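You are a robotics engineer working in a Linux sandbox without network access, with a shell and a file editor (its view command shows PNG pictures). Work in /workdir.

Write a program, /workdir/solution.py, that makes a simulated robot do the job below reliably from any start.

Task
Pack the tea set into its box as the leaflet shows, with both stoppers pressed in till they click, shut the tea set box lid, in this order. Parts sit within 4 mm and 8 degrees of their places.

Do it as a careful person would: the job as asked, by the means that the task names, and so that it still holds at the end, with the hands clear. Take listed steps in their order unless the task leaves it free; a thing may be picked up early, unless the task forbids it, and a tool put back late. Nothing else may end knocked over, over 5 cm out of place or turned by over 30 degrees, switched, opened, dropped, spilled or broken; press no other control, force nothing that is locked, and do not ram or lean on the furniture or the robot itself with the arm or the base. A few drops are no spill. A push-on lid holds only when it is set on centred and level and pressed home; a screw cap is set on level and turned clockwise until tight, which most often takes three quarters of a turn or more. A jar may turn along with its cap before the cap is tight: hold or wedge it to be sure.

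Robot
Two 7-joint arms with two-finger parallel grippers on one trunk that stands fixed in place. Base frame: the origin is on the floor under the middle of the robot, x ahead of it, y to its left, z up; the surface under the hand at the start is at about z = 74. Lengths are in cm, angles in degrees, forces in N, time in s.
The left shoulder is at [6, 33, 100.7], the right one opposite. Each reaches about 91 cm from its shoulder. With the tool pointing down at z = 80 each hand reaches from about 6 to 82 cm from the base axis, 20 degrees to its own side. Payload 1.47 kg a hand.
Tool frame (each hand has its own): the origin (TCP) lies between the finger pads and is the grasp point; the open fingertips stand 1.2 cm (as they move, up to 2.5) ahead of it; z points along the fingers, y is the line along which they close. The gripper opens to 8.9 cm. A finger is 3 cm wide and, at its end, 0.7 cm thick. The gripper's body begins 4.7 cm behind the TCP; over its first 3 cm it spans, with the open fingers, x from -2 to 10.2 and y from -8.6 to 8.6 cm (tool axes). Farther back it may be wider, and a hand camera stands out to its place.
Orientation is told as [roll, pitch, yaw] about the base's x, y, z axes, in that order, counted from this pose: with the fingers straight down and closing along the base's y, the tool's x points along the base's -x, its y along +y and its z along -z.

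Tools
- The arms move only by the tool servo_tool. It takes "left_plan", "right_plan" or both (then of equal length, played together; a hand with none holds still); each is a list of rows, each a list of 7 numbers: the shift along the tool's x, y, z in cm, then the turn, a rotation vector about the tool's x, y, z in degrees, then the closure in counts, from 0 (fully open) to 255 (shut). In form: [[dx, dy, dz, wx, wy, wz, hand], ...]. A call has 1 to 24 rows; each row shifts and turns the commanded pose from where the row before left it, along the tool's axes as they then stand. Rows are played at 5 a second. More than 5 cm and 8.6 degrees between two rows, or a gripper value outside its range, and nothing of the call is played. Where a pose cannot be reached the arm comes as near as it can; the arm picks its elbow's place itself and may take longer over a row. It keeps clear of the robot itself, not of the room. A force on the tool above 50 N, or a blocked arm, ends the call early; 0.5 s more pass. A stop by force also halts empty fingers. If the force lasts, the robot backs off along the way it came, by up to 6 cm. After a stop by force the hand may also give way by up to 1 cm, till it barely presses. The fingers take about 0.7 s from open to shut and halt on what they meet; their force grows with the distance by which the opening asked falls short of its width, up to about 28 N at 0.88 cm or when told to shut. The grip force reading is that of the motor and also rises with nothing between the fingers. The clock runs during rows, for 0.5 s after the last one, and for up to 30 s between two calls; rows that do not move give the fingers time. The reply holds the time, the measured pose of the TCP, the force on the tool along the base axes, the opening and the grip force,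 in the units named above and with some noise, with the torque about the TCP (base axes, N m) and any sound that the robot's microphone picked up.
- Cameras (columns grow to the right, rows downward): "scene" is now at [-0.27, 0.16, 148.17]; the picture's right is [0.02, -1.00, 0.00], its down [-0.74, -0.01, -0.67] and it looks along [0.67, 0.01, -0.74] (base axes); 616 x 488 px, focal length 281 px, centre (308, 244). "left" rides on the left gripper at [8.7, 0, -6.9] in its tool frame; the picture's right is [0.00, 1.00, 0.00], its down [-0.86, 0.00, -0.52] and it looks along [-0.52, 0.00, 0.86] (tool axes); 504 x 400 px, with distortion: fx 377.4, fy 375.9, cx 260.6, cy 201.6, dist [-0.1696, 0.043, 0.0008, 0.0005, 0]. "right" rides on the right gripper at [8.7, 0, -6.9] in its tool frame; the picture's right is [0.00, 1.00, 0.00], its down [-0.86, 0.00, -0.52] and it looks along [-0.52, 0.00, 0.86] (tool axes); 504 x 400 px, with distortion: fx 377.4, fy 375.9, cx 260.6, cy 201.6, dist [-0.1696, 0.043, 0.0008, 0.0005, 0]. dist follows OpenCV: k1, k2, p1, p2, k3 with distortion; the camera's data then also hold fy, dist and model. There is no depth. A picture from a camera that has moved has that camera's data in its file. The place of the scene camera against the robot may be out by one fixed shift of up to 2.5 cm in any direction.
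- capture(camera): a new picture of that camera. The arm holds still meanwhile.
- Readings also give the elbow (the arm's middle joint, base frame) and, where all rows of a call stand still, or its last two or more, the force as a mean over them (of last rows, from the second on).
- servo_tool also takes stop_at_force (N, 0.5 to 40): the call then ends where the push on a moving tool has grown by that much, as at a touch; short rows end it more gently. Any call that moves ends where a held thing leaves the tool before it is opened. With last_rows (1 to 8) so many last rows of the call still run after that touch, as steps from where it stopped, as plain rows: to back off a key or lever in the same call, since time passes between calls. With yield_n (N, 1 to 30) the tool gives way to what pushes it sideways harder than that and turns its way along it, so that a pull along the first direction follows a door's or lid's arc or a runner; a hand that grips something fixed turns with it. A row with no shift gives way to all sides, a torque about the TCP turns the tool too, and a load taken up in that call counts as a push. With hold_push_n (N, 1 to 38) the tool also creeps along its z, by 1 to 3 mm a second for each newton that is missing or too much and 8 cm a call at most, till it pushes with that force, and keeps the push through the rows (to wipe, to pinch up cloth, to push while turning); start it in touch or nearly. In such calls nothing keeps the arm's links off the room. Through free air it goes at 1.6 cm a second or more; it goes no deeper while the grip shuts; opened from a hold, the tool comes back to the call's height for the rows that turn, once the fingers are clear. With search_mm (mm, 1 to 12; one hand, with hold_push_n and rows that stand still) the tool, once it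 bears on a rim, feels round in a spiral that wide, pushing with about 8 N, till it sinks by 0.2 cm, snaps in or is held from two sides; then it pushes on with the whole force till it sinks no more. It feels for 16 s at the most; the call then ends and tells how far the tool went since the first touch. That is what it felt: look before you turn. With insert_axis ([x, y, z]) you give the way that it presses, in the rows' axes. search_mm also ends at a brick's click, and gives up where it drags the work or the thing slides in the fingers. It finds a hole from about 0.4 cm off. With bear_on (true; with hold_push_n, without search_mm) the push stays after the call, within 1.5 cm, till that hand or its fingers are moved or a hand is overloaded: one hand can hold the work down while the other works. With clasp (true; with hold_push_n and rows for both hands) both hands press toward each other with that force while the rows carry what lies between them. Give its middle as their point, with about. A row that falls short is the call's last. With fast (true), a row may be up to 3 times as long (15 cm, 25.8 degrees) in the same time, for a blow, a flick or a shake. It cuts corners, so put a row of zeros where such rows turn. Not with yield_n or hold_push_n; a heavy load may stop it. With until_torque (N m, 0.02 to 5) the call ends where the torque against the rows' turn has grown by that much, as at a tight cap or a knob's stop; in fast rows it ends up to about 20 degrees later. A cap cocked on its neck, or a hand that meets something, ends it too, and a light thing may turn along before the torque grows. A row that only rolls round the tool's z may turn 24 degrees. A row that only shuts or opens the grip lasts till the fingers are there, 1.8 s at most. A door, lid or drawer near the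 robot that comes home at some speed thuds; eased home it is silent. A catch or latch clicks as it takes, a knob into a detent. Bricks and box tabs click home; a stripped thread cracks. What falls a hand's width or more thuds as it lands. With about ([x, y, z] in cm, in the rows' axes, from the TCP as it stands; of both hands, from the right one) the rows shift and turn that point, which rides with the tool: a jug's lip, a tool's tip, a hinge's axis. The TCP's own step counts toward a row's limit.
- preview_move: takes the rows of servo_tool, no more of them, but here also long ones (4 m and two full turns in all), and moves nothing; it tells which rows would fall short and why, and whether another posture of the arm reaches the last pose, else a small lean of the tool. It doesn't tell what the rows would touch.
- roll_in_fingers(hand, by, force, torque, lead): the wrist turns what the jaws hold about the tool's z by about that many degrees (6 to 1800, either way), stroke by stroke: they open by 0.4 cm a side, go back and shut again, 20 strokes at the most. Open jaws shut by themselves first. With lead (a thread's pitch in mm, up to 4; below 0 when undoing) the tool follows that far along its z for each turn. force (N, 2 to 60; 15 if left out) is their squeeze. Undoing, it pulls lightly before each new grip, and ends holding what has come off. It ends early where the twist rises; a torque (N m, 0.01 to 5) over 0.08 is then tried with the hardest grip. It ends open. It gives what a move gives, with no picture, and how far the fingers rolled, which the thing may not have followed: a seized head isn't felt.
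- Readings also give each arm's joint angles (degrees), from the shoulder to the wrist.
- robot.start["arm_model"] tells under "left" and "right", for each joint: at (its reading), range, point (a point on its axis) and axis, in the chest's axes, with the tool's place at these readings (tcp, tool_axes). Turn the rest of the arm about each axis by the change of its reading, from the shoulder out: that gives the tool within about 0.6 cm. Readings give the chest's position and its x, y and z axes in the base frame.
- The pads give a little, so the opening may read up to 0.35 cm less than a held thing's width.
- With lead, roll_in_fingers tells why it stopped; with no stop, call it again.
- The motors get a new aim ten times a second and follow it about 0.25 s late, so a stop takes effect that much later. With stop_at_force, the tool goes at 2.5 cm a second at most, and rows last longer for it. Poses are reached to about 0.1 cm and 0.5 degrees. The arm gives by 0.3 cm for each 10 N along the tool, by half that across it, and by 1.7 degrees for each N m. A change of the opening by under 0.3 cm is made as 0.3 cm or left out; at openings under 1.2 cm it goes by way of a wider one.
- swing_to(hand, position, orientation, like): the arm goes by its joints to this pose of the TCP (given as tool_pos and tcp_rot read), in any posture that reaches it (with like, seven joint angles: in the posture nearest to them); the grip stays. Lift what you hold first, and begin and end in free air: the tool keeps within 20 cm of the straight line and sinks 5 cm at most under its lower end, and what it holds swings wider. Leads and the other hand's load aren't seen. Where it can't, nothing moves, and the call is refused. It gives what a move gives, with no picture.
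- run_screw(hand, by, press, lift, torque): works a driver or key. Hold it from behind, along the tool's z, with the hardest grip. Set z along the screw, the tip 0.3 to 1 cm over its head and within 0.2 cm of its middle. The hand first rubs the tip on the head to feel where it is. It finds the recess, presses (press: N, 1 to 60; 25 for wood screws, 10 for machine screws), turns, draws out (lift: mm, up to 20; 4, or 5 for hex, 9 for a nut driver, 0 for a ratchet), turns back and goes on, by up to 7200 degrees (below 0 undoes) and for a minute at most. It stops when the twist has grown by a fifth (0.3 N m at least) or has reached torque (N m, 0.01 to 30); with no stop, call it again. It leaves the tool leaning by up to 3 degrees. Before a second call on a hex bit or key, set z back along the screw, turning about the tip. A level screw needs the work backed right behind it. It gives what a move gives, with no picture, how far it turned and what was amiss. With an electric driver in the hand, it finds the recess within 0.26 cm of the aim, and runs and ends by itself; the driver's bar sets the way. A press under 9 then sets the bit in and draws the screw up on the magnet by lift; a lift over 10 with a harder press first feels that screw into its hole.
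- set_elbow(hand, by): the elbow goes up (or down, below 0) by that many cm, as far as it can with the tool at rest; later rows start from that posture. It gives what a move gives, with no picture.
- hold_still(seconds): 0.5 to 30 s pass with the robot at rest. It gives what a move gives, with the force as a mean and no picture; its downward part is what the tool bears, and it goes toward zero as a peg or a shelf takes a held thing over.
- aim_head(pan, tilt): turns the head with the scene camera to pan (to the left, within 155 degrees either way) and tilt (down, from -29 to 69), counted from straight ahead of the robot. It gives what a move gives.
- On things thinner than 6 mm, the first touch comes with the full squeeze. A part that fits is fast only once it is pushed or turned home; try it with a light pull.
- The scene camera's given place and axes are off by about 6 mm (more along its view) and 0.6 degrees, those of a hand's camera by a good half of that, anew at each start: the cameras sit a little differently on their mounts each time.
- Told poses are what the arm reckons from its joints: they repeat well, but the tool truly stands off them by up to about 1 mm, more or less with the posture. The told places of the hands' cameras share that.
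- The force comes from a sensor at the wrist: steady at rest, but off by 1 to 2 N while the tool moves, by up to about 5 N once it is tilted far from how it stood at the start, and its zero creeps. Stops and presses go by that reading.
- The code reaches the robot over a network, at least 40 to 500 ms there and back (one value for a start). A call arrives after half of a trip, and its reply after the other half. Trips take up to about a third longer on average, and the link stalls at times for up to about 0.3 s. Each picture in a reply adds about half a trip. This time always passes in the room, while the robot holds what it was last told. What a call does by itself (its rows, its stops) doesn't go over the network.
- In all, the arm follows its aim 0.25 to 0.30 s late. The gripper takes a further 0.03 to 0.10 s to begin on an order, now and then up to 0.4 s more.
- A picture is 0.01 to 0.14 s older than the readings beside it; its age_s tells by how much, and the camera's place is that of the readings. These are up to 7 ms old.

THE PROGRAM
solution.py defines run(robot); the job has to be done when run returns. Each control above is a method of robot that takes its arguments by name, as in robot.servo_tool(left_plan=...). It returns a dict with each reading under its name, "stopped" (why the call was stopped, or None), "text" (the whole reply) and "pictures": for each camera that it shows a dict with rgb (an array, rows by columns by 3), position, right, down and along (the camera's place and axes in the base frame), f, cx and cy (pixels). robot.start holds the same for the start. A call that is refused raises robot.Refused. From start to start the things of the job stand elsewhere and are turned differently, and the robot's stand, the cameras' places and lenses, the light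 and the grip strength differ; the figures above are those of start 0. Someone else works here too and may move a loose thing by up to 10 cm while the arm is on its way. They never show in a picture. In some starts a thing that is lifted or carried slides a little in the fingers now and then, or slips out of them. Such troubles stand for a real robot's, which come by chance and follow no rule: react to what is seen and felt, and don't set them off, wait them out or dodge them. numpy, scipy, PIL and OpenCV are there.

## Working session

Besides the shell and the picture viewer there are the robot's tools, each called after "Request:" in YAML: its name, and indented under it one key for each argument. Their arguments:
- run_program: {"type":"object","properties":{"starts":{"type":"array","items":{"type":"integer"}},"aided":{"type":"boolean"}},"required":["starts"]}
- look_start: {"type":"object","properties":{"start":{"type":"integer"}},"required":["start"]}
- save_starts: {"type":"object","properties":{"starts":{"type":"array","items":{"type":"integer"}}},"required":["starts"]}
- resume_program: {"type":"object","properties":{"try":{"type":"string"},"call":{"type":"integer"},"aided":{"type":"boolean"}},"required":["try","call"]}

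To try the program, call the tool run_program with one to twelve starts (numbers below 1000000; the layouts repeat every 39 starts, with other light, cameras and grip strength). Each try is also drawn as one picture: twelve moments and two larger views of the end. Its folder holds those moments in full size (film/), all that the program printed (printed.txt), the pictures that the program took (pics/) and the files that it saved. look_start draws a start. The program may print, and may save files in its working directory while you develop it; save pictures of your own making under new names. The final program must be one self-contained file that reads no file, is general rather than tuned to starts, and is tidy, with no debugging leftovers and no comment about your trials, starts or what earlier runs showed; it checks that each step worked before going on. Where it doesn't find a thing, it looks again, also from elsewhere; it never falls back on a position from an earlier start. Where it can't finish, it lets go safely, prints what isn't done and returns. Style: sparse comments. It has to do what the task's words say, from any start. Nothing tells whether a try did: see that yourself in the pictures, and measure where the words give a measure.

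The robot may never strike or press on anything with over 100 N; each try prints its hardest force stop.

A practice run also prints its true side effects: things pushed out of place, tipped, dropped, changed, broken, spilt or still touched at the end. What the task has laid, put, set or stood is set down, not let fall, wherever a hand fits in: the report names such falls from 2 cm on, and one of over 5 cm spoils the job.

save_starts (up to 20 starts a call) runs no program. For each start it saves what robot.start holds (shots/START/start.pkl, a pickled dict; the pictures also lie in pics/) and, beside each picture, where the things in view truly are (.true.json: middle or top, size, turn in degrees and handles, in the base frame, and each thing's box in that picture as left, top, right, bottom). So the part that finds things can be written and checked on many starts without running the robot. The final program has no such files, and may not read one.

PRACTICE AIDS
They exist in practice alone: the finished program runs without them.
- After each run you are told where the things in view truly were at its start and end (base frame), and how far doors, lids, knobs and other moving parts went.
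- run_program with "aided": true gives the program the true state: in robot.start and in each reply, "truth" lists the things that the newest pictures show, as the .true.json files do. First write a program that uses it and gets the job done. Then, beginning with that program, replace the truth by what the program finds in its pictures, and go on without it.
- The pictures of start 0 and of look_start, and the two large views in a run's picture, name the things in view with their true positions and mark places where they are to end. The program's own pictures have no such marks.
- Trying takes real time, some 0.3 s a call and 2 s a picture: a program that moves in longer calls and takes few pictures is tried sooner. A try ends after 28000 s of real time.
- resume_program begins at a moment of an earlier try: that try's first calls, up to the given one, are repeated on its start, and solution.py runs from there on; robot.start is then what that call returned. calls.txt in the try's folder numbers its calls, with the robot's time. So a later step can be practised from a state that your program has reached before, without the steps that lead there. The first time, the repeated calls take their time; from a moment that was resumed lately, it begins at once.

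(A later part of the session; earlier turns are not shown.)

```bash
cd /workdir; cat src/f_plan.py
```

```text
# ---------------------------------------------------------------- planning

HOVER, TAB_GAPE = 4.0, 4.8
TILTS = np.array([0, 12, 24, 36, 48, 60, -12.0])
TRUNK = np.array([(x, y, z, 8) for x, y in ((6, 33), (6, -33), (2, 0)) for z in (78, 88, 98)], float)


def hand_balls(opening, load):
    """The hand with what it holds, and with the leeway that each of its pieces needs."""
    balls = np.r_[finger_balls(opening), BODY_BALLS]
    balls[:, 3] += np.clip(0.12 * (-1 - balls[:, 2]), 0, 1)
    return np.r_[balls, np.c_[apply(load.pose, load.kind.hull), np.full(len(load.kind.hull), 0.05)]] if load else balls


def grip_state(kind, pose, heading, tilt):
    """Tool states at which the pads bear on the part at the height of its contact."""
    s, c = np.abs(sin(tilt)) + 1e-6, cos(tilt)
    h = np.maximum(kind.contact - kind.tips, 1.2 * s)
    x = np.minimum(h / (2 * s) - 1.5, 0) * np.sign(tilt)
    z = tip_ahead(kind.width) - np.where(h < 3 * s, h / 2, h - 1.5 * s) / c
    states = np.c_[np.zeros((len(tilt), 3)), heading, tilt]
    R = tool_frame(states)
    return shifted(states, apply(pose, (0, 0, kind.contact)) - R[:, :3, 0] * x[:, None] - R[:, :3, 2] * z[:, None])


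@dataclass
class Way:
    """How one arm takes a part and where it brings it."""
    cost: float
    arm: Arm
    take: np.ndarray
    put: np.ndarray
    short: float                # how far over its place the part has to be let go


@dataclass
class LidMove:
    """A pinch on the sides of the lid's tab, about which the lid pivots as it is led."""
    cost: float
    arm: Arm
    stance: np.ndarray          # heading against the box, and the tab's place across the pad
    angles: np.ndarray
    tilts: np.ndarray
    shy: float = 0              # by how much the fingers stay back, after they touched the lid
    give: np.ndarray = field(default_factory=lambda: np.zeros(2))       # how far they yield in the lid's plane
    idle: np.ndarray = None     # the force that the free hand reads

    def state(self, box, angle):
        order = np.argsort(self.angles)
        options = np.array([[*self.stance, np.interp(angle, self.angles[order], self.tilts[order])]])
        state = backed_off(pinch_states(box, angle, options)[0], self.shy)
        return self.arm.chain.unwound(shifted(state, lid_frame(box, angle)[:3, :2] @ self.give))

    def reversed(self):
        return replace(self, angles=self.angles[::-1], tilts=self.tilts[::-1])


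def pinch_states(box, angle, options):
    states = np.c_[np.zeros((len(options), 3)), yaw_of(box) + options[:, 0], options[:, 2]]
    R = tool_frame(states)
    return shifted(states, apply(lid_frame(box, angle), TAB) - R[:, :3, 0] * options[:, 1:2]
                   - R[:, :3, 2] * (tip_ahead(TAB_WIDTH) - 0.5))


def lazy_path(length, passable, budget):
    """A short path from node 0 to node 1, for which only so many edges are tried."""
    length, known = length + 0.8, {}
    while len(known) < budget:
        before, path = dijkstra(length, indices=0, return_predecessors=True)[1], [1]
        while path[0] > 0:
            path.insert(0, int(before[path[0]]))
        if path[0] < 0:
            break
        for i, j in itertools.pairwise(path):
            if (i, j) not in known:
                known[i, j] = passable(i, j)
            if not known[i, j]:
                for node in (i, j):
                    longer = length[node] > 0.7 * length[i, j]
                    length[node, longer] += 0.05
                    length[longer, node] += 0.05
                length[i, j] = np.inf
                break
        else:
            return path
    return None


@contextmanager
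def moved(part, pose):
    was, part.pose = part.pose, pose
    try:
        yield
    finally:
        part.pose = was


class Planner:
    def __init__(self, world, arms):
        self.world, self.arms = world, arms
        self.parked = {arm: arm.balls(arm.posture_at(arm.home)) for arm in arms}
        self.holds = {}         # the arms that hold the lid, with the room they take up
        self.setbacks = []      # (arm, state) at which something went wrong
        self.random = np.random.default_rng(0)

    def robot_balls(self, arm):
        return np.vstack([TRUNK] + [taken for other, taken in {**self.parked, **self.holds}.items() if other is not arm])

    def hand_room(self, arm, poses, opening, load, ignore=None):
        balls = hand_balls(opening, load)
        return self.world.gaps(apply(poses, balls[:, :3]), balls[:, 3], self.robot_balls(arm), ignore)

    def link_room(self, arm, joints):
        return self.world.gaps(*arm.chain.balls(joints), self.robot_balls(arm)[len(TRUNK):]) - 1

    def room(self, arm, states, opening, load=None, ignore=None, least=0.0):
        """The clearance at each state, negative where it collides or is out of reach."""
        gap = self.hand_room(arm, tool_frame(states), opening, load, ignore)
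        free = np.flatnonzero(gap > least)
        if len(free):
            joints, reached = arm.chain.solve(states[free])
            gap[free] = np.where(reached, np.minimum(gap[free], self.link_room(arm, joints)), -1)
        return gap

    def route(self, arm, goal):
        """Postures from where the arm is to the goal, with a free swing from each to the next."""
        ends = np.array([arm.state, arm.chain.unwound(goal)])
        stops = [arm.posture, arm.posture_at(ends[1])]

        def clearance(joints, poses):
            return np.minimum(self.hand_room(arm, poses, arm.opening, arm.load), self.link_room(arm, joints))

        end_poses = np.array([stop[1] for stop in stops])
        slack = clearance(np.array([stop[0] for stop in stops]), end_poses) - 0.15

        def needed(poses):
            away = norm(((poses[:, None] - end_poses) * [4, 4, 4, 1]).reshape(len(poses), 2, 16))
            return np.minimum((slack + 0.15 * away).min(1), 1.5)

        def free(a, b):
            joints, poses = arm.chain.sweep(a, b)
            path = poses[:, :3, 3]
            return (norm(path - np.linspace(path[0], path[-1], len(path))).max() < 17
                    and path[:, 2].min() > min(path[0, 2], path[-1, 2]) - 4
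                    and (clearance(joints, poses) > needed(poses)).all())

        if free(*stops):
            return stops[1:]
        lid = cuboid(lid_frame(self.world.box, self.world.angle), (-HALF_X - 5, HALF_X + 5), (-9, 2 * HALF_Y + 4), (0, LID_DEPTH))
        for count, shyness in ((150, 0.1), (300, 0.03), (0, 0), (500, 0)):
            states = np.vstack([self.waypoints(ends, count, arm.load is not None), *arm.trail[-12:] * (arm.load is None)])
            states = states[self.room(arm, states, arm.opening, arm.load) > needed(tool_frame(states))]
            nodes = stops + list(zip(arm.chain.solve(states)[0], tool_frame(states)) if len(states) else ())
            joints, places = np.array([node[0] for node in nodes]), np.r_[ends, states][:, :3]
            length = np.abs(joints[:, None] - joints).max(2) + 0.02 * norm(places[:, None] - places)
            length += 20 * ~np.array([in_sight(place, places, [lid]) for place in places])
            # A load is carried low, where a slip does least harm.
            height = np.maximum(places[:, 2] - ends[0, 2] - 1, 0) * shyness * (arm.load is not None)
            if path := lazy_path(length * (1 + height[:, None] + height), lambda i, j: free(nodes[i], nodes[j]), 300 + count):
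                return [nodes[k] for k in path[1:]]
        raise Mishap('no free way for the hand')

    def waypoints(self, ends, count, level):
        share = self.random.random((count, 1))
        turned = np.clip(share + self.random.normal(0, 0.6, (count, 1)), 0, 1)
        nodes = ends[0] + np.c_[share, share, share, turned, turned] * (ends[1] - ends[0])
        noise = self.random.normal(size=(count, 5)) * self.random.choice([3, 8, 18], (count, 1))
        noise[:, 2] = np.abs(noise[:, 2]) * self.random.choice([0.2, 1.3], count)
        nodes += noise * [1, 1, 1, 2, 0 if level else 1]
        near = [move for end in ends for d in (1.5, 3, 5, 9, 15, 24, 34) for move in (shifted(end, UP * d), backed_off(end, d))]
        return np.r_[nodes[nodes[:, 0] > 24], near]

    def misgivings(self, arm, states):
        return 3 * sum(norm((states - state) * [1, 1, 1, 0.1, 0.15]) < 3.5 for other, state in self.setbacks if other is arm)

    def grips(self, arm, part, pose, may_drop):
        """For each heading and tilt: the tool state, its cost, and how far it has to stay above."""
        kind = part.kind
        options = grid(list(kind.askew), TILTS)
        states = arm.chain.unwound(grip_state(kind, pose, yaw_of(pose) + options[:, 0], options[:, 1]))
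        cost, short = np.repeat([*kind.askew.values()], len(TILTS)) + 0.0, np.zeros(len(states))
        for height in (HOVER, 2.5, 1.2, 0.9, 0.6, 0.3, 0):
            alive = np.flatnonzero(np.isfinite(cost) & (short == 0))
            if len(alive):
                lifted = shifted(states[alive], UP * height)
                gap = self.room(arm, lifted, kind.gape, ignore=part)
                if height < 1:
                    gap = np.minimum(gap, self.hand_room(arm, tool_frame(lifted), kind.width, None, part))
                stop = (gap <= 0.08) & (height < 0.7) & may_drop
                short[alive[stop]] = height + 0.3
                cost[alive] += np.where(stop | (gap > 0.08), -0.25 * np.clip(gap, 0, 1.5), np.inf)
        wrist = norm(backed_off(states, 24.7)[:, :3] - arm.chain.shoulder)
        twist = np.abs(states[:, 3] - arm.chain.azimuth(states))
        cost += (0.025 * np.abs(options[:, 1]) + 2 * short + 0.08 * np.maximum(wrist - 58, 0)
                 + 0.02 * np.maximum(twist - 130, 0))
        cost += self.misgivings(arm, states)
        shape = (-1, len(TILTS))
        return states.reshape(*shape, 5), cost.reshape(shape), short.reshape(shape)

    def way(self, part, target, arms):
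        """The best way to bring the part to the target pose in one grip, or None."""
        kind, ways = part.kind, []
        askew = np.array(list(kind.askew))
        mismatch = np.where(wrap(askew[:, None] - askew, kind.period or 15) == 0, 0, np.inf)
        for arm in arms:
            takes, taking, shy = self.grips(arm, part, part.pose, not self.world.on_table(part.at))
            if np.isfinite(taking).any():
                puts, putting, short = self.grips(arm, part, target, kind not in STOPPERS)
                away = np.abs(takes - arm.state)
                taking += 0.002 * away[..., 3] + 0.3 * (away[..., 3:].max(-1) > 8) + 0.4 * (norm(arm.state - arm.home) < 5)
                cost = taking[:, None] + putting + mismatch[..., None] + 0.003 * np.abs(takes[:, None, :, 3] - puts[..., 3])
                a, b, t = np.unravel_index(cost.argmin(), cost.shape)
                if np.isfinite(cost[a, b, t]):
                    take, put = shifted(takes[a, t], UP * shy[a, t]), shifted(puts[b, t], UP * shy[a, t])
                    ways.append(Way(cost[a, b, t], arm, take, put, max(short[b, t] - shy[a, t], 0)))
        return min(ways, key=lambda way: way.cost, default=None)

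    def taking_cost(self, part, arms):
        return min(self.grips(arm, part, part.pose, False)[1].min() for arm in arms)

    def staging(self, part, arms, seat):
        """A place on the table to which these arms can bring the part, and from which it can be packed."""
        world = self.world
        takers = [arm for arm in arms if self.taking_cost(part, [arm]) < np.inf]
        for spot, turn in itertools.product(world.free_spots(part) if takers else (), range(0, part.kind.period or 1, 45)):
            target = frame(spot, yaw_of(world.box) + turn)
            if all(norm(state[:2] - spot[:2]) > 4 for _, state in self.setbacks) and self.way(part, target, takers):
                with self.supposing(LID_OPEN, {}), moved(part, target):
                    if self.way(part, world.seat_pose(seat), self.arms):
                        return target
        return None

    def towing(self, part, arms):
        """For a scoop that lies across the reach: an arm, and the states in which its shut fingers tow it.

        They hook one end round, or, where they cannot get behind it, stroke it nearer by its top.
        """
        def unhindered(poses):
            middle = apply(poses, grid(np.linspace(-4.5, 4.5, 5), [0], [2.5]))
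            return poses[np.minimum.accumulate(self.world.gaps(middle, np.full(5, 1.2), TRUNK, part)) > 0]

        options = []
        for end, arm in itertools.product((1, -1), arms if part.kind is SCOOP else ()):
            far = np.sign(part.pose[:3, 1] @ (part.at - arm.chain.shoulder))
            poses, costs = unhindered(np.array([part.pose @ frame((-5 * end, 0, 0), -far * end * a) @ frame((5 * end, 0, 0))
                                                for a in range(0, 56, 5)])), []
            for pose in poses:
                with moved(part, pose):
                    costs.append(min(self.taking_cost(part, [arm]), 5))
            paths = [(np.mean(costs[last - 2:last + 2]) + 0.1 * last, apply(poses[:last + 1], [(4 * end, 2 * far, 1.5)])[:, 0], 1.15)
                     for last in range(3, len(poses)) if costs[last] < 5]
            if len(unhindered(part.pose[None] @ frame((0, -2.2 * far, 0)))):
                paths.append((9, apply(part.pose, [(4 * end, (0.8 - d) * far, 1.5) for d in range(5)]), 0.7))
            for cost, path, dip in paths:
                if (states := self.towing_states(part, arm, path, dip)) is not None:
                    options.append((cost + self.misgivings(arm, states[1]), arm, states))
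        return min(options, key=lambda option: option[0])[1:] if options else None

    def towing_states(self, part, arm, path, dip):
        """States that lower the near face of the shut fingers onto the path and lead it along, or None."""
        tilts, path = np.arange(14, 53, 2), np.r_[path[:1] + UP * HOVER, path]
        face = np.c_[0 * tilts - 1.5, 0 * tilts, tip_ahead(0) - dip / cos(tilts)]
        for swivel in (0, 20, -20, 40, -40):
            states = np.c_[np.zeros((len(tilts), 3)), 0 * tilts + bearing(part.at - arm.chain.shoulder) + swivel, tilts]
            states = np.array([shifted(states, point - apply(tool_frame(states), face[:, None])[:, 0]) for point in path])
            free = self.room(arm, states.reshape(-1, 5), 0, ignore=part).reshape(len(path), -1) > 0.1
            choice = np.where(free, np.abs(tilts - 34), np.inf).argmin(1)
            if free.any(1).all() and np.abs(np.diff(tilts[choice])).max() < 7:
                return states[np.arange(len(path)), choice]
        return None

    @contextmanager
    def supposing(self, angle, holds):
        before = self.world.angle, self.holds
        self.world.angle, self.holds = angle, holds
        try:
            yield
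        finally:
            self.world.angle, self.holds = before

    def lid_move(self, arms, start, end):
        """The best way for one of these arms to lead the lid from one angle to another, or None."""
        tilts, angles = np.arange(-20, 91, 4), np.linspace(start, end, 10)
        options, change = grid((90, -90), (-1.2, -0.95, -0.5, 0, 0.5, 0.95), tilts), np.abs(tilts[:, None] - tilts)
        moves = []
        for arm in arms:
            history, costs = [], options[:, 1].reshape(-1, len(tilts))**4
            for angle in angles:
                states = arm.chain.unwound(pinch_states(self.world.box, angle, options))
                with self.supposing(angle, {}):
                    gap = self.room(arm, states, TAB_GAPE)
                    if angle in (start, end):
                        gap[self.room(arm, backed_off(states, HOVER), TAB_GAPE) < 0.1] = -1
                reach = np.maximum(norm(backed_off(states, 24.7)[:, :3] - arm.chain.shoulder) - 58, 0)
                here = 0.015 * reach + 1.5 * np.maximum(0.5 - gap, 0) + self.misgivings(arm, states)
                here = np.where(gap > 0.12, here, np.inf).reshape(costs.shape)
                total = costs[:, None, :] + np.where(change < 13, 0.003 * change**2, np.inf)
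                history.append(total.argmin(2))
                costs = total.min(2) + here
            if np.isfinite(costs).any():
                row, column = np.unravel_index(costs.argmin(), costs.shape)
                columns = [column]
                for choice in history[:0:-1]:
                    columns.insert(0, choice[row, columns[0]])
                moves.append(LidMove(costs.min(), arm, options[row * len(tilts), :2], angles, tilts[columns]))
        return min(moves, key=lambda move: move.cost, default=None)

    def lid_moves(self, arms, end):
        """Moves after which one of these arms has the lid at this angle; it may change hands where it is poised."""
        start = self.world.angle
        if direct := self.lid_move(arms, start, end):
            return [direct]
        relay = [self.lid_move(self.arms, start, LID_POISED), self.lid_move(arms, LID_POISED, end)]
        return relay if all(relay) else []

    def lowerings(self):
        """Ways to get the lid out of the way: its moves, the angle, and the arms that stay busy with it."""
        for arms, angle in [(self.arms, LID_POISED)] + [([arm], angle) for arm in self.arms for angle in (20, 45)]:
            if moves := self.lid_moves(arms, angle):
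                arm = moves[-1].arm
                holds = {arm: arm.balls(arm.posture_at(moves[-1].state(self.world.box, angle)))}
                yield moves, angle, {} if angle == LID_POISED else holds
```

```bash
cd /workdir; sed -n 1,320p src/g_job.py
```

```text
# ---------------------------------------------------------------- the job

RESETTINGS = 2      # how often a part that does not sit well is put in anew
YIELDING = 0.03     # cm by which the hand gives way to the lid for each N


class Packer:
    def __init__(self, robot):
        self.robot, self.world = robot, World()
        self.arms = [Arm(robot, side) for side in SIDES]
        self.planner = Planner(self.world, self.arms)
        self.head_error, self.origins, self.resettings, self.lowering = np.zeros(3), {}, Counter(), []

    def free_arms(self):
        return [arm for arm in self.arms if arm not in self.planner.holds]

    # Moving and looking

    def go(self, arm, goal, opening=None):
        opening = arm.opening if opening is None else opening
        arm.grip(min(opening, arm.opening))
        for posture in self.planner.route(arm, goal):
            stopped = arm.swing(posture)
            if stopped or norm(arm.pose[:3, 3] - posture[1][:3, 3]) > 1.5:
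                raise Mishap(f'the {arm.side} hand did not arrive: {stopped}')
        arm.grip(opening)

    def park(self, arm):
        if norm(arm.state[:3] - arm.home[:3]) > 3:
            self.go(arm, arm.home)

    def travel(self, arm, goal, opening=None):
        for other in self.free_arms():
            if other is not arm:
                self.park(other)
        self.go(arm, goal, opening)

    def look(self, arm):
        view = arm.look()
        view.solids = self.world.solids()
        for holder, balls in self.planner.holds.items():
            if holder is not arm:
                view.cover_balls(balls[:, :3], balls[:, 3] - 1.5)
        return view

    def viewpoints(self, arm, targets, distance):
        """Free states, at random, from which the hand's camera looks at the targets."""
        random = self.planner.random
        states = np.c_[np.zeros((len(targets), 3)), random.uniform(-180, 180, len(targets)),
                       random.choice([0, 15, 31, 31, 45, 60, 75], len(targets))]
        camera = tool_frame(states) @ CAMERA
        states = arm.chain.unwound(shifted(states, targets - distance * camera[:, :3, 2] - camera[:, :3, 3]))
        states = states[(states[:, 2] > TABLE + 11) & (np.abs(states[:, 3] - arm.chain.azimuth(states)) < 150)]
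        return states[self.planner.room(arm, states, OPEN, least=3) > 3] if len(states) else states

    def imagine(self, arm, state):
        return arm.wide_view.but(pose=tool_frame(state) @ CAMERA, solids=self.world.solids())

    def look_from_head(self):
        picture = self.robot.capture(camera='scene')['pictures']['scene']
        scene = View(picture, np.median(View(picture).tone[..., :2], (0, 1)))
        scene.pose = frame(self.head_error) @ scene.told
        return scene

    def spot_box(self):
        """Find the open box with the head's camera, which is turned if it has to be."""
        for aim in (None, (0, 45), (25, 45), (-25, 45), (0, 30)):
            if aim:
                self.robot.aim_head(pan=aim[0], tilt=aim[1])
            scene = self.look_from_head()
            box, _, match = find_box(scene)
            if match > 0.75:
                return scene, box
        raise Mishap('the open box was not found')

    def prepare(self):
        for arm in self.arms[::-1]:
            arm.swing(arm.posture_at(arm.home))
            arm.wide_view = arm.look()
        scene, box = self.spot_box()
        self.world.box = box
        self.world.furnish(scene)
        views = []
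        for arm in self.arms:
            views += self.calibrate(arm)
            self.head_error = self.world.box[:3, 3] - box[:3, 3]
            scene.pose = frame(self.head_error) @ scene.told
            self.world.furnish(scene)
        for view in views:
            view.solids = self.world.solids()
            self.world.note(view)

    def calibrate(self, arm):
        """Look at the box from several sides, to find both it and how the camera sits on the hand."""
        world, views, boxes, headings = self.world, [], [], []
        for distance in (36, 21, 33, 21, 30, 36):
            targets = apply(world.box, self.planner.random.uniform((-9, -8, FOAM), (9, 3, FOAM), (400, 3)))
            edges = apply(world.box, BOX_EDGES[::8, 0])

            def merit(state):
                new = min((abs(wrap(state[3] - other)) for other in headings), default=0)
                return np.sqrt(self.imagine(arm, state).shows(edges).mean()) * (60 + new) - 0.3 * abs(state[4] - 20)

            state = max(self.viewpoints(arm, targets, distance), key=merit, default=None)
            if state is None:
                continue
            self.travel(arm, state, OPEN)
            view = self.look(arm)
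            view.solids = view.solids[1:]
            box, agree = find_pockets(view, world.box, 1.2 if views else 4.5)
            if agree > 0.4:
                world.box = box
                views.append(view)
                boxes.append(box)
                headings.append(state[3])
            if len(views) == 4:
                break
        if len(views) < 2:
            raise Mishap(f'the {arm.side} camera could not make out the box')
        arm.eye, world.box = fit_mount(views, boxes)
        around = apply(world.box, outline(rectangle(-23, 23, -16, 11, 0), 1, True)[:, 0])
        tints = np.vstack([view.sample(view.project(around[view.shows(around)]))[:, :2] for view in views])
        arm.balance = np.nanmedian(tints, 0)
        for view in views:
            view.tone[..., :2] -= arm.balance
        return views

    def survey(self, enough, passes=1):
        """Look over the table till enough() holds or nothing is left to see."""
        world = self.world
        for _ in range(20):
            doubtful = [part.at for part in world.loose() if not part.sure and world.missing()[part.kind]]
            wanted = np.vstack([world.cells[(world.seen < passes) & world.on_table(world.cells, 2)][::3], *doubtful * 60])
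            if enough() or not len(wanted):
                break
            options = []
            for arm in self.free_arms():
                targets = self.planner.random.choice(wanted, 450)
                for state in self.viewpoints(arm, targets, 35 if passes == 1 else 27)[:90]:
                    effort = 150 + norm((state - arm.state) * [1, 1, 1, 0.2, 0.4]) + 0.7 * abs(state[4] - 31)
                    gain = world.in_view(self.imagine(arm, state), wanted).sum()
                    options.append((gain / effort, arm, state))
            merit, arm, state = max(options, key=lambda option: option[0], default=(0, None, None))
            if merit == 0:
                break
            self.travel(arm, state, OPEN)
            world.note(self.look(arm))
        return enough()

    def close_up(self, point, distance=22):
        """Look at a place on the table from near by."""
        options = [(norm((state - arm.state) * [1, 1, 1, 0.2, 0.4]) + 2 * abs(state[4] - 31), arm, state)
                   for arm in self.free_arms() for state in self.viewpoints(arm, np.tile(point, (300, 1)), distance)
                   if self.world.in_view(self.imagine(arm, state), point[None])[0]]
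        if options:
            _, arm, state = min(options, key=lambda option: option[0])
            self.travel(arm, state, OPEN)
            self.world.note(self.look(arm))

    def refit_box(self, view, load=None):
        world, covered = self.world, view.covered.copy()
        for part in world.parts + [load] * bool(load):
            view.paint(apply(part.pose, part.kind.hull), covered, grow=3)
        view = view.but(covered=covered, solids=view.solids[1:])
        if view.shows(apply(world.box, BOX_EDGES[:, 0])).sum() > 30:
            box, agree = follow_box(view, world.box)
            if agree > 0.5:
                world.set_box(box)
                world.checked = False
            elif agree < 0.35 and not world.checked:
                world.in_doubt = True
                raise Mishap('the box is not where it was')

    def check_box(self):
        """See from the head where the box stands and at which angle its lid rests."""
        world = self.world
        for arm in self.arms:
            self.park(arm)
        box, world.angle, match = find_box(self.look_from_head(), world.box)
        if match > 0.8 and norm(twist(inverse(world.box) @ box) * [1, 1, 0, 0, 0, 0.3]) > 1:
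            world.set_box(box)
        world.in_doubt, world.checked = False, True

    # Taking and putting

    def reach_for(self, part, target):
        """Bring a hand over the part and look at it from there. Gives the way to move it."""
        for looks in range(4):
            way = self.planner.way(part, target, self.free_arms())
            if way is None:
                raise Mishap(f'no grip for the {part.kind.name}')
            hover = shifted(way.take, UP * HOVER)
            if looks and norm((way.arm.state - hover) * [1, 1, 1, 0.06, 0.06]) < 1.5:
                break
            self.travel(way.arm, hover, part.kind.gape)
            if looks < 3:
                self.inspect(self.look(way.arm), part)
        return way

    def inspect(self, view, part):
        kind = part.kind
        if not self.world.on_table(part.at):
            self.measure(view, part, 0.02)
            return
        sightings = judge(view, [(other, part.pose) for other in KINDS if other.colour == kind.colour])
        if sightings:
            part.weight = 0
            self.world.update(part, view, sightings)
        if not any(one.kind is kind and one.score > 0.35 for one in sightings):
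            self.world.forget(part, 14)
            self.world.note(view)
        if part.kind is not kind or part not in self.world.parts:
            raise Mishap(f'the {kind.name} is not where it was seen')

    def take(self, part, way):
        arm, kind, world = way.arm, part.kind, self.world
        arm.align(shifted(way.take, UP * 3))
        if arm.line(way.take, 0.5, stop_at_force=6) and arm.state[2] > way.take[2] + 0.3:
            self.give_way(arm, way.take, f'the fingers met something at the {kind.name}')
        arm.grip(max(kind.width - 1.0, 0))
        width = float(arm.read('opening'))
        if not kind.width - 0.6 < width < kind.width + 0.5:
            if world.on_table(part.at):
                world.mirages += [(kind, part.at)] * (width < arm.opening + 0.2)
                world.forget(part, 14)
            arm.grip(kind.gape)
            self.give_way(arm, way.take, f'the fingers missed the {kind.name}')
        tool = arm.pose
        across = (part.at - tool[:3, 3]) @ tool[:3, 1] * tool[:3, 1]
        turn = wrap(arm.state[3] - yaw_of(part.pose), 180) if kind is SCOOP else 0
        arm.load = Part(kind, inverse(tool) @ frame(-across) @ part.pose @ frame(turn=turn))
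        world.parts.remove(part)
        self.origins[arm] = part, way
        if stopped := arm.line(shifted(way.take, UP * HOVER), 1.0):
            raise Mishap(f'lifting the {kind.name} was stopped: {stopped}')

    def give_way(self, arm, state, reason):
        self.planner.setbacks.append((arm, state))
        arm.line(shifted(arm.state, UP * (state[2] + HOVER - arm.state[2])))
        raise Mishap(reason)

    def sight_load(self, arm, jolted):
        """Measure how the held part sits in the fingers. Gives the picture and the part's pose."""
        view, tool, load = self.look(arm), arm.pose, arm.load
        kind, width = load.kind, float(arm.read('opening'))
        if not arm.holds_load():
            raise Mishap(f'the {kind.name} slipped out of the fingers')
        tip = tip_ahead(width)
        fingers = [cuboid(tool, (-1.55, 1.55), y, (tip - 5, tip + 0.05))
                   for y in ((width / 2, width / 2 + 1.3), (-width / 2 - 1.3, -width / 2))]
        close, pose = view.but(covered=0 * view.covered, solids=fingers), tool @ load.pose
        pads, turn = frame(apply(pose, UP * kind.contact), arm.state[3]), bool(kind.period)
        rough = fit_part(close, kind, pose, (0.5, 0.1, 0.5, 1, 5, 0), (1.0, 0.5, 0.2), False, pads)[0]
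        firm, slid = (fit_part(close, kind, start, (0.08, 0.05, 0.05, 0.3, 1 + 2 * jolted, 2 * turn), (0.25, 0.15, 0.1), True, pads)
                      for start in (pose, rough))
        pose, agree = slid if slid[1] > firm[1] + 0.15 else firm
        if agree > 0.4:
            load.pose = inverse(tool) @ pose
        return view, Part(kind, tool @ load.pose)

    def aim(self, arm, target, heading):
        """The state at which the held part stands upright at the target."""
        held, period = arm.load.pose, arm.load.kind.period
        state = np.array([0, 0, 0, heading, np.degrees(np.arctan2(held[0, 2], -held[2, 2]))])
        if period:
            state[3] += wrap(yaw_of(target) - yaw_of(tool_frame(state) @ held), period)
        return shifted(state, target[:3, 3] - (tool_frame(state) @ held)[:3, 3])

    def put(self, way, seat):
        """Lower the held part into its seat, feeling past any rim that it meets."""
        arm, world, kind = way.arm, self.world, seat.kind
        arm.sounds, nudge = '', np.zeros(3)
        for attempt in range(5):
            self.refit_box(*self.sight_load(arm, attempt > 0))
            target = world.seat_pose(seat)
            if seat.host:
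                host = next(part for part in world.parts if part.kind is seat.host)
                target[:2, 3] = apply(host.pose, seat.at)[:2]
            goal = shifted(self.aim(arm, target, way.put[3]), nudge)
            goal[2] = max(goal[2], way.put[2] + way.short - (0.1 if way.short else 1))
            depth = 1.0 if seat.host else FOAM - seat.at[2]
            if stopped := arm.align(shifted(goal, UP * (depth + 0.5 - way.short))):
                raise Mishap(f'lowering the {kind.name} was stopped: {stopped}')
            margin = 0.45 if kind in STOPPERS or way.short else 0.2
            away = self.feel_down(arm, shifted(goal, UP * margin), apply(target, UP * depth))
            if away is not None:
                nudge += 0.16 * away
            elif self.press_home(arm, goal):
                part = Part(kind, target, seat=seat)
                self.release(arm, part)
                return part
            arm.line(shifted(goal, UP * HOVER), 1.0)
        self.give_way(arm, goal, f'the {kind.name} does not go into its place')

    def feel_down(self, arm, goal, mouth):
        """Go down to the goal. If the load bears on a rim on the way, gives the way off that rim."""
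        free = arm.wrench(mouth)
        if arm.line(goal, 0.25, stop_at_force=3.5):
            arm.line(shifted(arm.state, -0.25 * UP))
        force, torque = arm.wrench(mouth) - free
        if arm.state[2] < goal[2] + 0.2 and force[2] < 1 + 0.7 * norm(force[:2]):
            return None
        away = force * [1, 1, 0] + np.cross(torque, UP) / arm.load.kind.extent
        return away / max(norm(away), 0.3)

    def press_home(self, arm, goal):
        if arm.load.kind not in STOPPERS:
            arm.line(goal, 0.25, stop_at_force=2)
            return True
        for force in (13, 19, 25):
            if 'snap' not in arm.sounds:
                arm.line(shifted(goal, -UP * force / 8), 0.15, stop_at_force=force)
        return 'snap' in arm.sounds

    def release(self, arm, part):
        arm.grip(arm.load.kind.gape)
        arm.load = None
        self.world.parts.append(part)
```

```bash
cd /workdir; sed -n 321,620p src/g_job.py; cat dev/b1.py; cat dev/resume.py
```

```text
        arm.line(shifted(arm.state, UP * HOVER), 1.0)

    def measure(self, view, part, rise):
        """Fit a part that is in the box. Gives the share of its edges that agree."""
        kind = part.kind
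        self.refit_box(view)
        view = view.but(solids=view.solids + [cuboid(self.world.box, (-HALF_X, HALF_X), (-HALF_Y, HALF_Y), (0, FOAM))])
        part.pose, agree = fit_part(view, kind, part.pose, (0.3, 0.3, rise, 2, 2, 4 * (kind is SCOOP)), (0.5, 0.25, 0.12))
        if len(kind.marks) and kind is not POT_LID:
            turned, clarity = turn_of(view, kind, part.pose)
            part.pose = turned if clarity > 0.15 else part.pose
        return agree

    def sits_well(self, view, part):
        """Whether a packed part is as the leaflet shows."""
        agree = self.measure(view, part, 0.12)
        off = inverse(self.world.seat_pose(part.seat)) @ part.pose
        return (agree > 0.4 and norm(off[:3, 3]) < 0.4 and lean_of(off) < (1.5 if part.kind is SCOOP else 5)
                and abs(wrap(yaw_of(off), part.kind.period or 1)) < 6)

    def carry(self, way):
        try:
            self.go(way.arm, shifted(way.put, UP * HOVER))
        except Mishap:
            if way.arm.holds_load():
                self.planner.setbacks.append((way.arm, way.put))
            raise

    def pack(self, part, seat):
        way = self.reach_for(part, self.world.seat_pose(seat))
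        self.take(part, way)
        self.carry(way)
        part = self.put(way, seat)
        if not self.sits_well(self.look(way.arm), part) and part.kind not in STOPPERS:
            part.seat, part.trust, part.pose[2, 3] = None, 1.0, self.world.seat_pose(seat)[2, 3]
            raise Mishap(f'the {part.kind.name} does not sit well')

    def stage(self, part, seat):
        """Move the part to a place on the table from which it can be packed."""
        target = self.planner.staging(part, self.free_arms(), seat)
        if target is None:
            return self.tow(part)
        way = self.reach_for(part, target)
        self.take(part, way)
        self.carry(way)
        self.set_down(way.arm, part, way.put)
        return True

    def tow(self, part):
        """Pull and turn a scoop that cannot be gripped as it lies."""
        planner, world, arms = self.planner, self.world, self.free_arms()
        if not planner.towing(part, arms):
            return False
        self.close_up(part.at)
        for _ in range(4):
            part = next(iter(world.loose(SCOOP)), None)
            if not (plan := part and planner.taking_cost(part, arms) == np.inf and planner.towing(part, arms)):
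                break
            arm, states = plan
            self.travel(arm, states[0], 0)
            on_top = arm.line(states[1], 0.4, stop_at_force=2)
            lift = arm.state[2] - states[1, 2] - 0.35 if on_top else 0
            if arm.follow(tool_frame(shifted(states[1:], UP * lift)), stop_at_force=12):
                planner.setbacks.append((arm, states[1]))
            arm.line(shifted(arm.state, UP * 3))
            world.forget(part, 14)
            self.close_up(part.at)
        return True

    def set_down(self, arm, part, goal):
        arm.line(shifted(goal, UP * 1.5), 1.0)
        arm.line(goal, 0.25, stop_at_force=3)
        pose = arm.pose @ arm.load.pose
        part.pose = frame([*pose[:2, 3], TABLE], yaw_of(pose) if part.kind.period else 0)
        part.weight = part.turn_weight = 0
        part.trust = 1.0
        self.release(arm, part)
        self.world.note(self.look(arm))

    # The lid

    def take_lid(self, move):
        arm, world, move.shy, move.give = move.arm, self.world, 0, np.zeros(2)
        self.travel(arm, backed_off(move.state(world.box, world.angle), HOVER), TAB_GAPE)
        self.refit_box(self.look(arm))
        state = move.state(world.box, world.angle)
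        arm.align(backed_off(state, 2.5))
        move.idle = arm.read('wrist_force')
        if arm.line(state, 0.5, stop_at_force=3):
            move.shy = min(norm((arm.state - state)[:3]) + 0.2, 0.7)
            arm.line(move.state(world.box, world.angle), 0.5, stop_at_force=3)
        if norm((arm.state - state)[:3]) < 0.9:
            arm.grip(TAB_WIDTH - 0.4)
        if abs(arm.read('opening') - TAB_WIDTH) > 0.2:
            self.planner.setbacks.append((arm, state))
            self.lose_lid(arm, 'the fingers missed the tab of the lid')

    def swing_lid(self, move):
        world, arm, end = self.world, move.arm, move.angles[-1]
        angles = np.linspace(world.angle, np.clip(end, 4, LID_OPEN - 2), 2 + int(abs(end - world.angle) / 4))[1:]
        for stretch in np.array_split(angles, (len(angles) + 3) // 4):
            stopped = arm.follow(tool_frame([move.state(world.box, angle) for angle in stretch]))
            world.angle = stretch[-1]
            if stopped or abs(arm.read('opening') - TAB_WIDTH) > 0.2:
                self.lose_lid(arm, f'the lid got away from the hand: {stopped}')
            # The box is light, so the hand yields to any pull in the lid's plane.
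            pull = (arm.read('wrist_force') - move.idle) @ lid_frame(world.box, world.angle)[:3, :2]
            move.give = move.give + np.clip(YIELDING * pull, -0.3, 0.3)
        world.angle = end
        self.planner.holds = {arm: arm.balls(arm.posture)}
        if end == 0:
            arm.follow(tool_frame([move.state(world.box, angle) for angle in np.linspace(3.6, -0.8, 16)]), stop_at_force=7)
            if arm.state[2] > move.state(world.box, 2.8)[2]:
                self.lose_lid(arm, 'something keeps the lid from shutting')

    def lose_lid(self, arm, reason):
        self.world.in_doubt = True
        self.let_lid_go(arm)
        raise Mishap(reason)

    def let_lid_go(self, arm):
        arm.grip(TAB_GAPE)
        self.planner.holds = {}
        arm.line(backed_off(arm.state, HOVER), 1.0)

    def lead_lid(self, moves):
        """Play the moves; the hand keeps hold where the lid would not stand by itself."""
        for move in moves:
            if move.arm not in self.planner.holds:
                self.take_lid(move)
            self.swing_lid(move)
            if move.angles[-1] in (0, LID_POISED, LID_OPEN):
                self.let_lid_go(move.arm)

    @contextmanager
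    def lid_lowered(self, moves):
        self.lead_lid(moves)
        self.lowering = moves
        yield
        self.raise_lid()

    def raise_lid(self):
        if self.lowering:
            for arm in self.free_arms():
                self.attempt(self.park, arm)
            moves, self.lowering = self.lowering, []
            self.lead_lid([move.reversed() for move in moves[::-1]])

    def seat_for(self, part):
        return next((seat for seat in self.world.empty_seats() if seat.kind is part.kind), None)

    def clear_behind_lid(self, wanted):
        """Lower the lid and fetch what stands behind it."""
        planner, world = self.planner, self.world
        blocked = [part for part in world.loose() if part is wanted
                   or (part.sure and self.seat_for(part) and planner.taking_cost(part, self.arms) == np.inf)]
        options = []
        for moves, angle, holds in planner.lowerings():
            with planner.supposing(angle, holds):
                costs = {part: planner.taking_cost(part, self.free_arms()) for part in blocked}
                if (planner.staging(wanted, self.free_arms(), self.seat_for(wanted)) is not None
                        or planner.towing(wanted, self.free_arms())):
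                    effort = sum(min(cost, 5) for cost in costs.values()) + sum(move.cost + 2 for move in moves)
                    options.append((effort + 4 * (not holds), moves, costs))
        if options:
            _, moves, costs = min(options, key=lambda option: option[0])
            with self.lid_lowered(moves):
                for part in sorted(blocked, key=costs.get):
                    if part in world.parts and self.stage(part, self.seat_for(part)) and part not in world.parts:
                        for towed in world.loose(SCOOP):
                            self.stage(towed, self.seat_for(towed))
        return bool(options)

    def bring_lid_to(self, angle):
        self.raise_lid()
        if self.world.in_doubt:
            self.check_box()
        if abs(self.world.angle - angle) > 6:
            moves = self.planner.lid_moves(self.arms, angle)
            if not moves:
                raise Mishap('no grip on the lid')
            self.lead_lid(moves)
            self.check_box()
            if self.world.angle != angle:
                raise Mishap('the lid did not stay where it was led')

    # The whole

    def find(self, kind):
        """Loose parts of this kind; looks for them if none is known."""
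        world = self.world

        def known():
            return any(part.sure for part in world.loose(kind))

        if not self.survey(known):
            lowest = {tuple(holds): moves for moves, _, holds in list(self.planner.lowerings())[::-1] if holds}
            for moves in sorted(lowest.values(), key=len):
                if not known():
                    with self.lid_lowered(moves):
                        self.survey(known)
        if not self.survey(known, 2):
            world.seen[:] = 0
            self.survey(known)
        return [part for part in world.loose(kind) if part.sure] or world.loose(kind)

    def fill(self, seat):
        parts = self.find(seat.kind)
        if not parts:
            raise Mishap(f'no {seat.kind.name} was found')
        if inside := [part for part in parts if not self.world.on_table(part.at)]:
            parts = inside
            self.resettings[seat] += 1
            if self.resettings[seat] > RESETTINGS:
                parts[0].seat = seat
                return
        ways = {part: way for part in parts if (way := self.planner.way(part, self.world.seat_pose(seat), self.arms))}
        if ways:
            self.pack(min(ways, key=lambda part: ways[part].cost), seat)
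        elif not any(self.stage(part, seat) or self.clear_behind_lid(part) for part in parts):
            raise Mishap(f'the {seat.kind.name} cannot be reached')

    def recover(self, arm):
        """Empty the hand: set its part back where it was taken, or look for one that has slipped out."""
        if arm.load is None:
            return
        part, way = self.origins[arm]
        if arm.holds_load():
            with suppress(Mishap):
                self.go(arm, shifted(way.take, UP * HOVER))
                return self.set_down(arm, part, way.take)
        if arm.holds_load():
            arm.line(shifted(arm.state, UP * (way.take[2] - arm.state[2])), 0.5, stop_at_force=3)
            return self.release(arm, replace(part, pose=arm.pose @ arm.load.pose))
        lost, arm.load = replace(part, pose=arm.pose @ arm.load.pose), None
        arm.line(shifted(arm.state, UP * 5))
        self.seek(lost)

    def seek(self, lost):
        world = self.world
        world.forget(lost, 20)
        for distance in (30, 22):
            if world.missing()[lost.kind]:
                self.close_up(np.array([*lost.at[:2], TABLE + 2]), distance)

    def attempt(self, step, *arguments):
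        """Whether the step went through. If not, the hands are emptied."""
        try:
            step(*arguments)
        except (Mishap, self.robot.Refused) as mishap:
            print(f'Setback: {mishap}')
            for arm in self.arms:
                with suppress(Mishap, self.robot.Refused):
                    self.recover(arm)
            return False
        return True

    def work(self):
        world, tries = self.world, Counter()
        if not any(self.attempt(self.prepare) for _ in range(2)):
            return
        self.attempt(self.survey, lambda: not world.missing())
        for limit in (6, 10):
            while seat := next((seat for seat in world.empty_seats() if tries[seat] < limit and world.ready_for(seat)), None):
                tries[seat] += 1
                if self.attempt(self.bring_lid_to, LID_OPEN):
                    self.attempt(self.fill, seat)
        for _ in range(0 if world.empty_seats() else 5):
            self.attempt(self.bring_lid_to, 0)

    def finish(self):
        """Let go of everything, take the hands away and tell what is not done."""
        for arm in self.arms:
            self.attempt(self.recover, arm)
        self.attempt(self.raise_lid)
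        for arm in self.arms:
            self.attempt(self.park, arm)
        undone = [f'the {seat.kind.name} is not packed' for seat in self.world.empty_seats()]
        undone += [f'the {seat.kind.name} may not sit right' for seat, count in self.resettings.items() if count > RESETTINGS]
        undone += ['the lid is not shut'] * bool(self.world.angle or self.world.in_doubt)
        print('Not done: ' + '; '.join(undone) if undone else 'The tea set is packed and the lid is shut.')


def run(robot):
    packer = Packer(robot)
    try:
        packer.work()
    finally:
        packer.finish()
def body(pk, w, robot):
    arm = pk.arms[0]; w.angle = 108
    def angle():
        pk.look_from_head(); return [q.get('now') for q in robot.truth if 'box lid' in q['name']]
    for a in (88, 84, 80, 76, 73, 70):
        m = pk.planner.lid_move([arm], w.angle, a)
        pk.take_lid(m); pk.swing_lid(m); held = angle(); F = arm.read('wrist_force') - m.idle; pk.let_lid_go(arm); robot.hold_still(seconds=2); now = angle()
        _print(a, held, now, F, m.give); w.angle = now[0]
        if w.angle < 50: break
# resume.py RUN CALL [BODY.py]: solution.py that takes up the state of that moment
from replay import *
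import sys,base64,zlib
run_,call=sys.argv[1],int(sys.argv[2]);pk,P=state_at(run_,call);w=pk.world
s=int(run_.split('start')[1]);st=pickle.load(open(f'/workdir/shots/{s%39}/start.pkl','rb'))
last={h:[p for p in P if p['side']==h and (p['n']<=call or 'calibrate' not in p['who'])][-1] for h in SIDES}
last={h:([p for p in P if p['side']==h and p['eye'].any()] or [last[h]])[0] for h in SIDES}
p=[q for q in P if q['n']<=call][-1]
sc=next(q for q in P if q['side']=='scene');b=find_box(View(sc['pic'],np.median(View(sc['pic']).tone[...,:2],(0,1))))[0]
D=dict(model=st['arm_model'],world={k:getattr(w,k) for k in 'box angle standing room front left leaflet seen bare clutter'.split()},parts=p['parts'],
  arms={h:(last[h]['eye'],last[h]['balance']) for h in SIDES},head=P[min(11,len(P)-1)]['box'][:3,3]-b[:3,3])
text='''
import pickle, base64, zlib
_D = pickle.loads(zlib.decompress(base64.b64decode(%r)))
def _restore(pk):
    K = {k.name: k for k in KINDS}
    pk.world.__dict__.update(_D['world']); pk.head_error = _D['head']
    pk.world.parts = [Part(K[k], T, {K[k]: 100}, 1.0, 10, 1, None if i is None else SEATS[i]) for k, T, i in _D['parts']]
    for a in pk.arms:
        a.eye, a.balance = _D['arms'][a.side]; a.wide_view = a.look(); a.opening = OPEN if a.read('opening') > 8.7 else float(a.read('opening'))
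    pk.arms[0].wide_view.covered[:] = pk.arms[1].wide_view.covered[:] = _open_cover(pk.arms[0])
def _open_cover(a):
    v = a.wide_view.but(covered=0 * a.wide_view.covered); b = finger_balls(OPEN); v.cover_balls(apply(a.pose, b[:, :3]), b[:, 3] + 0.15); return v.covered
Packer.prepare = _restore
_run1 = run
def run(robot):
    robot.start.setdefault('arm_model', _D['model'])
    %s
'''%(base64.b64encode(zlib.compress(pickle.dumps(D))),'_run1(robot)' if len(sys.argv)<4 else 'pk = Packer(robot); pk.prepare(); body(pk, pk.world, robot)')
open('/workdir/solution.py','w').write(SRC+text+(open(sys.argv[3]).read() if len(sys.argv)>3 else '')+open('trace.py').read())
```

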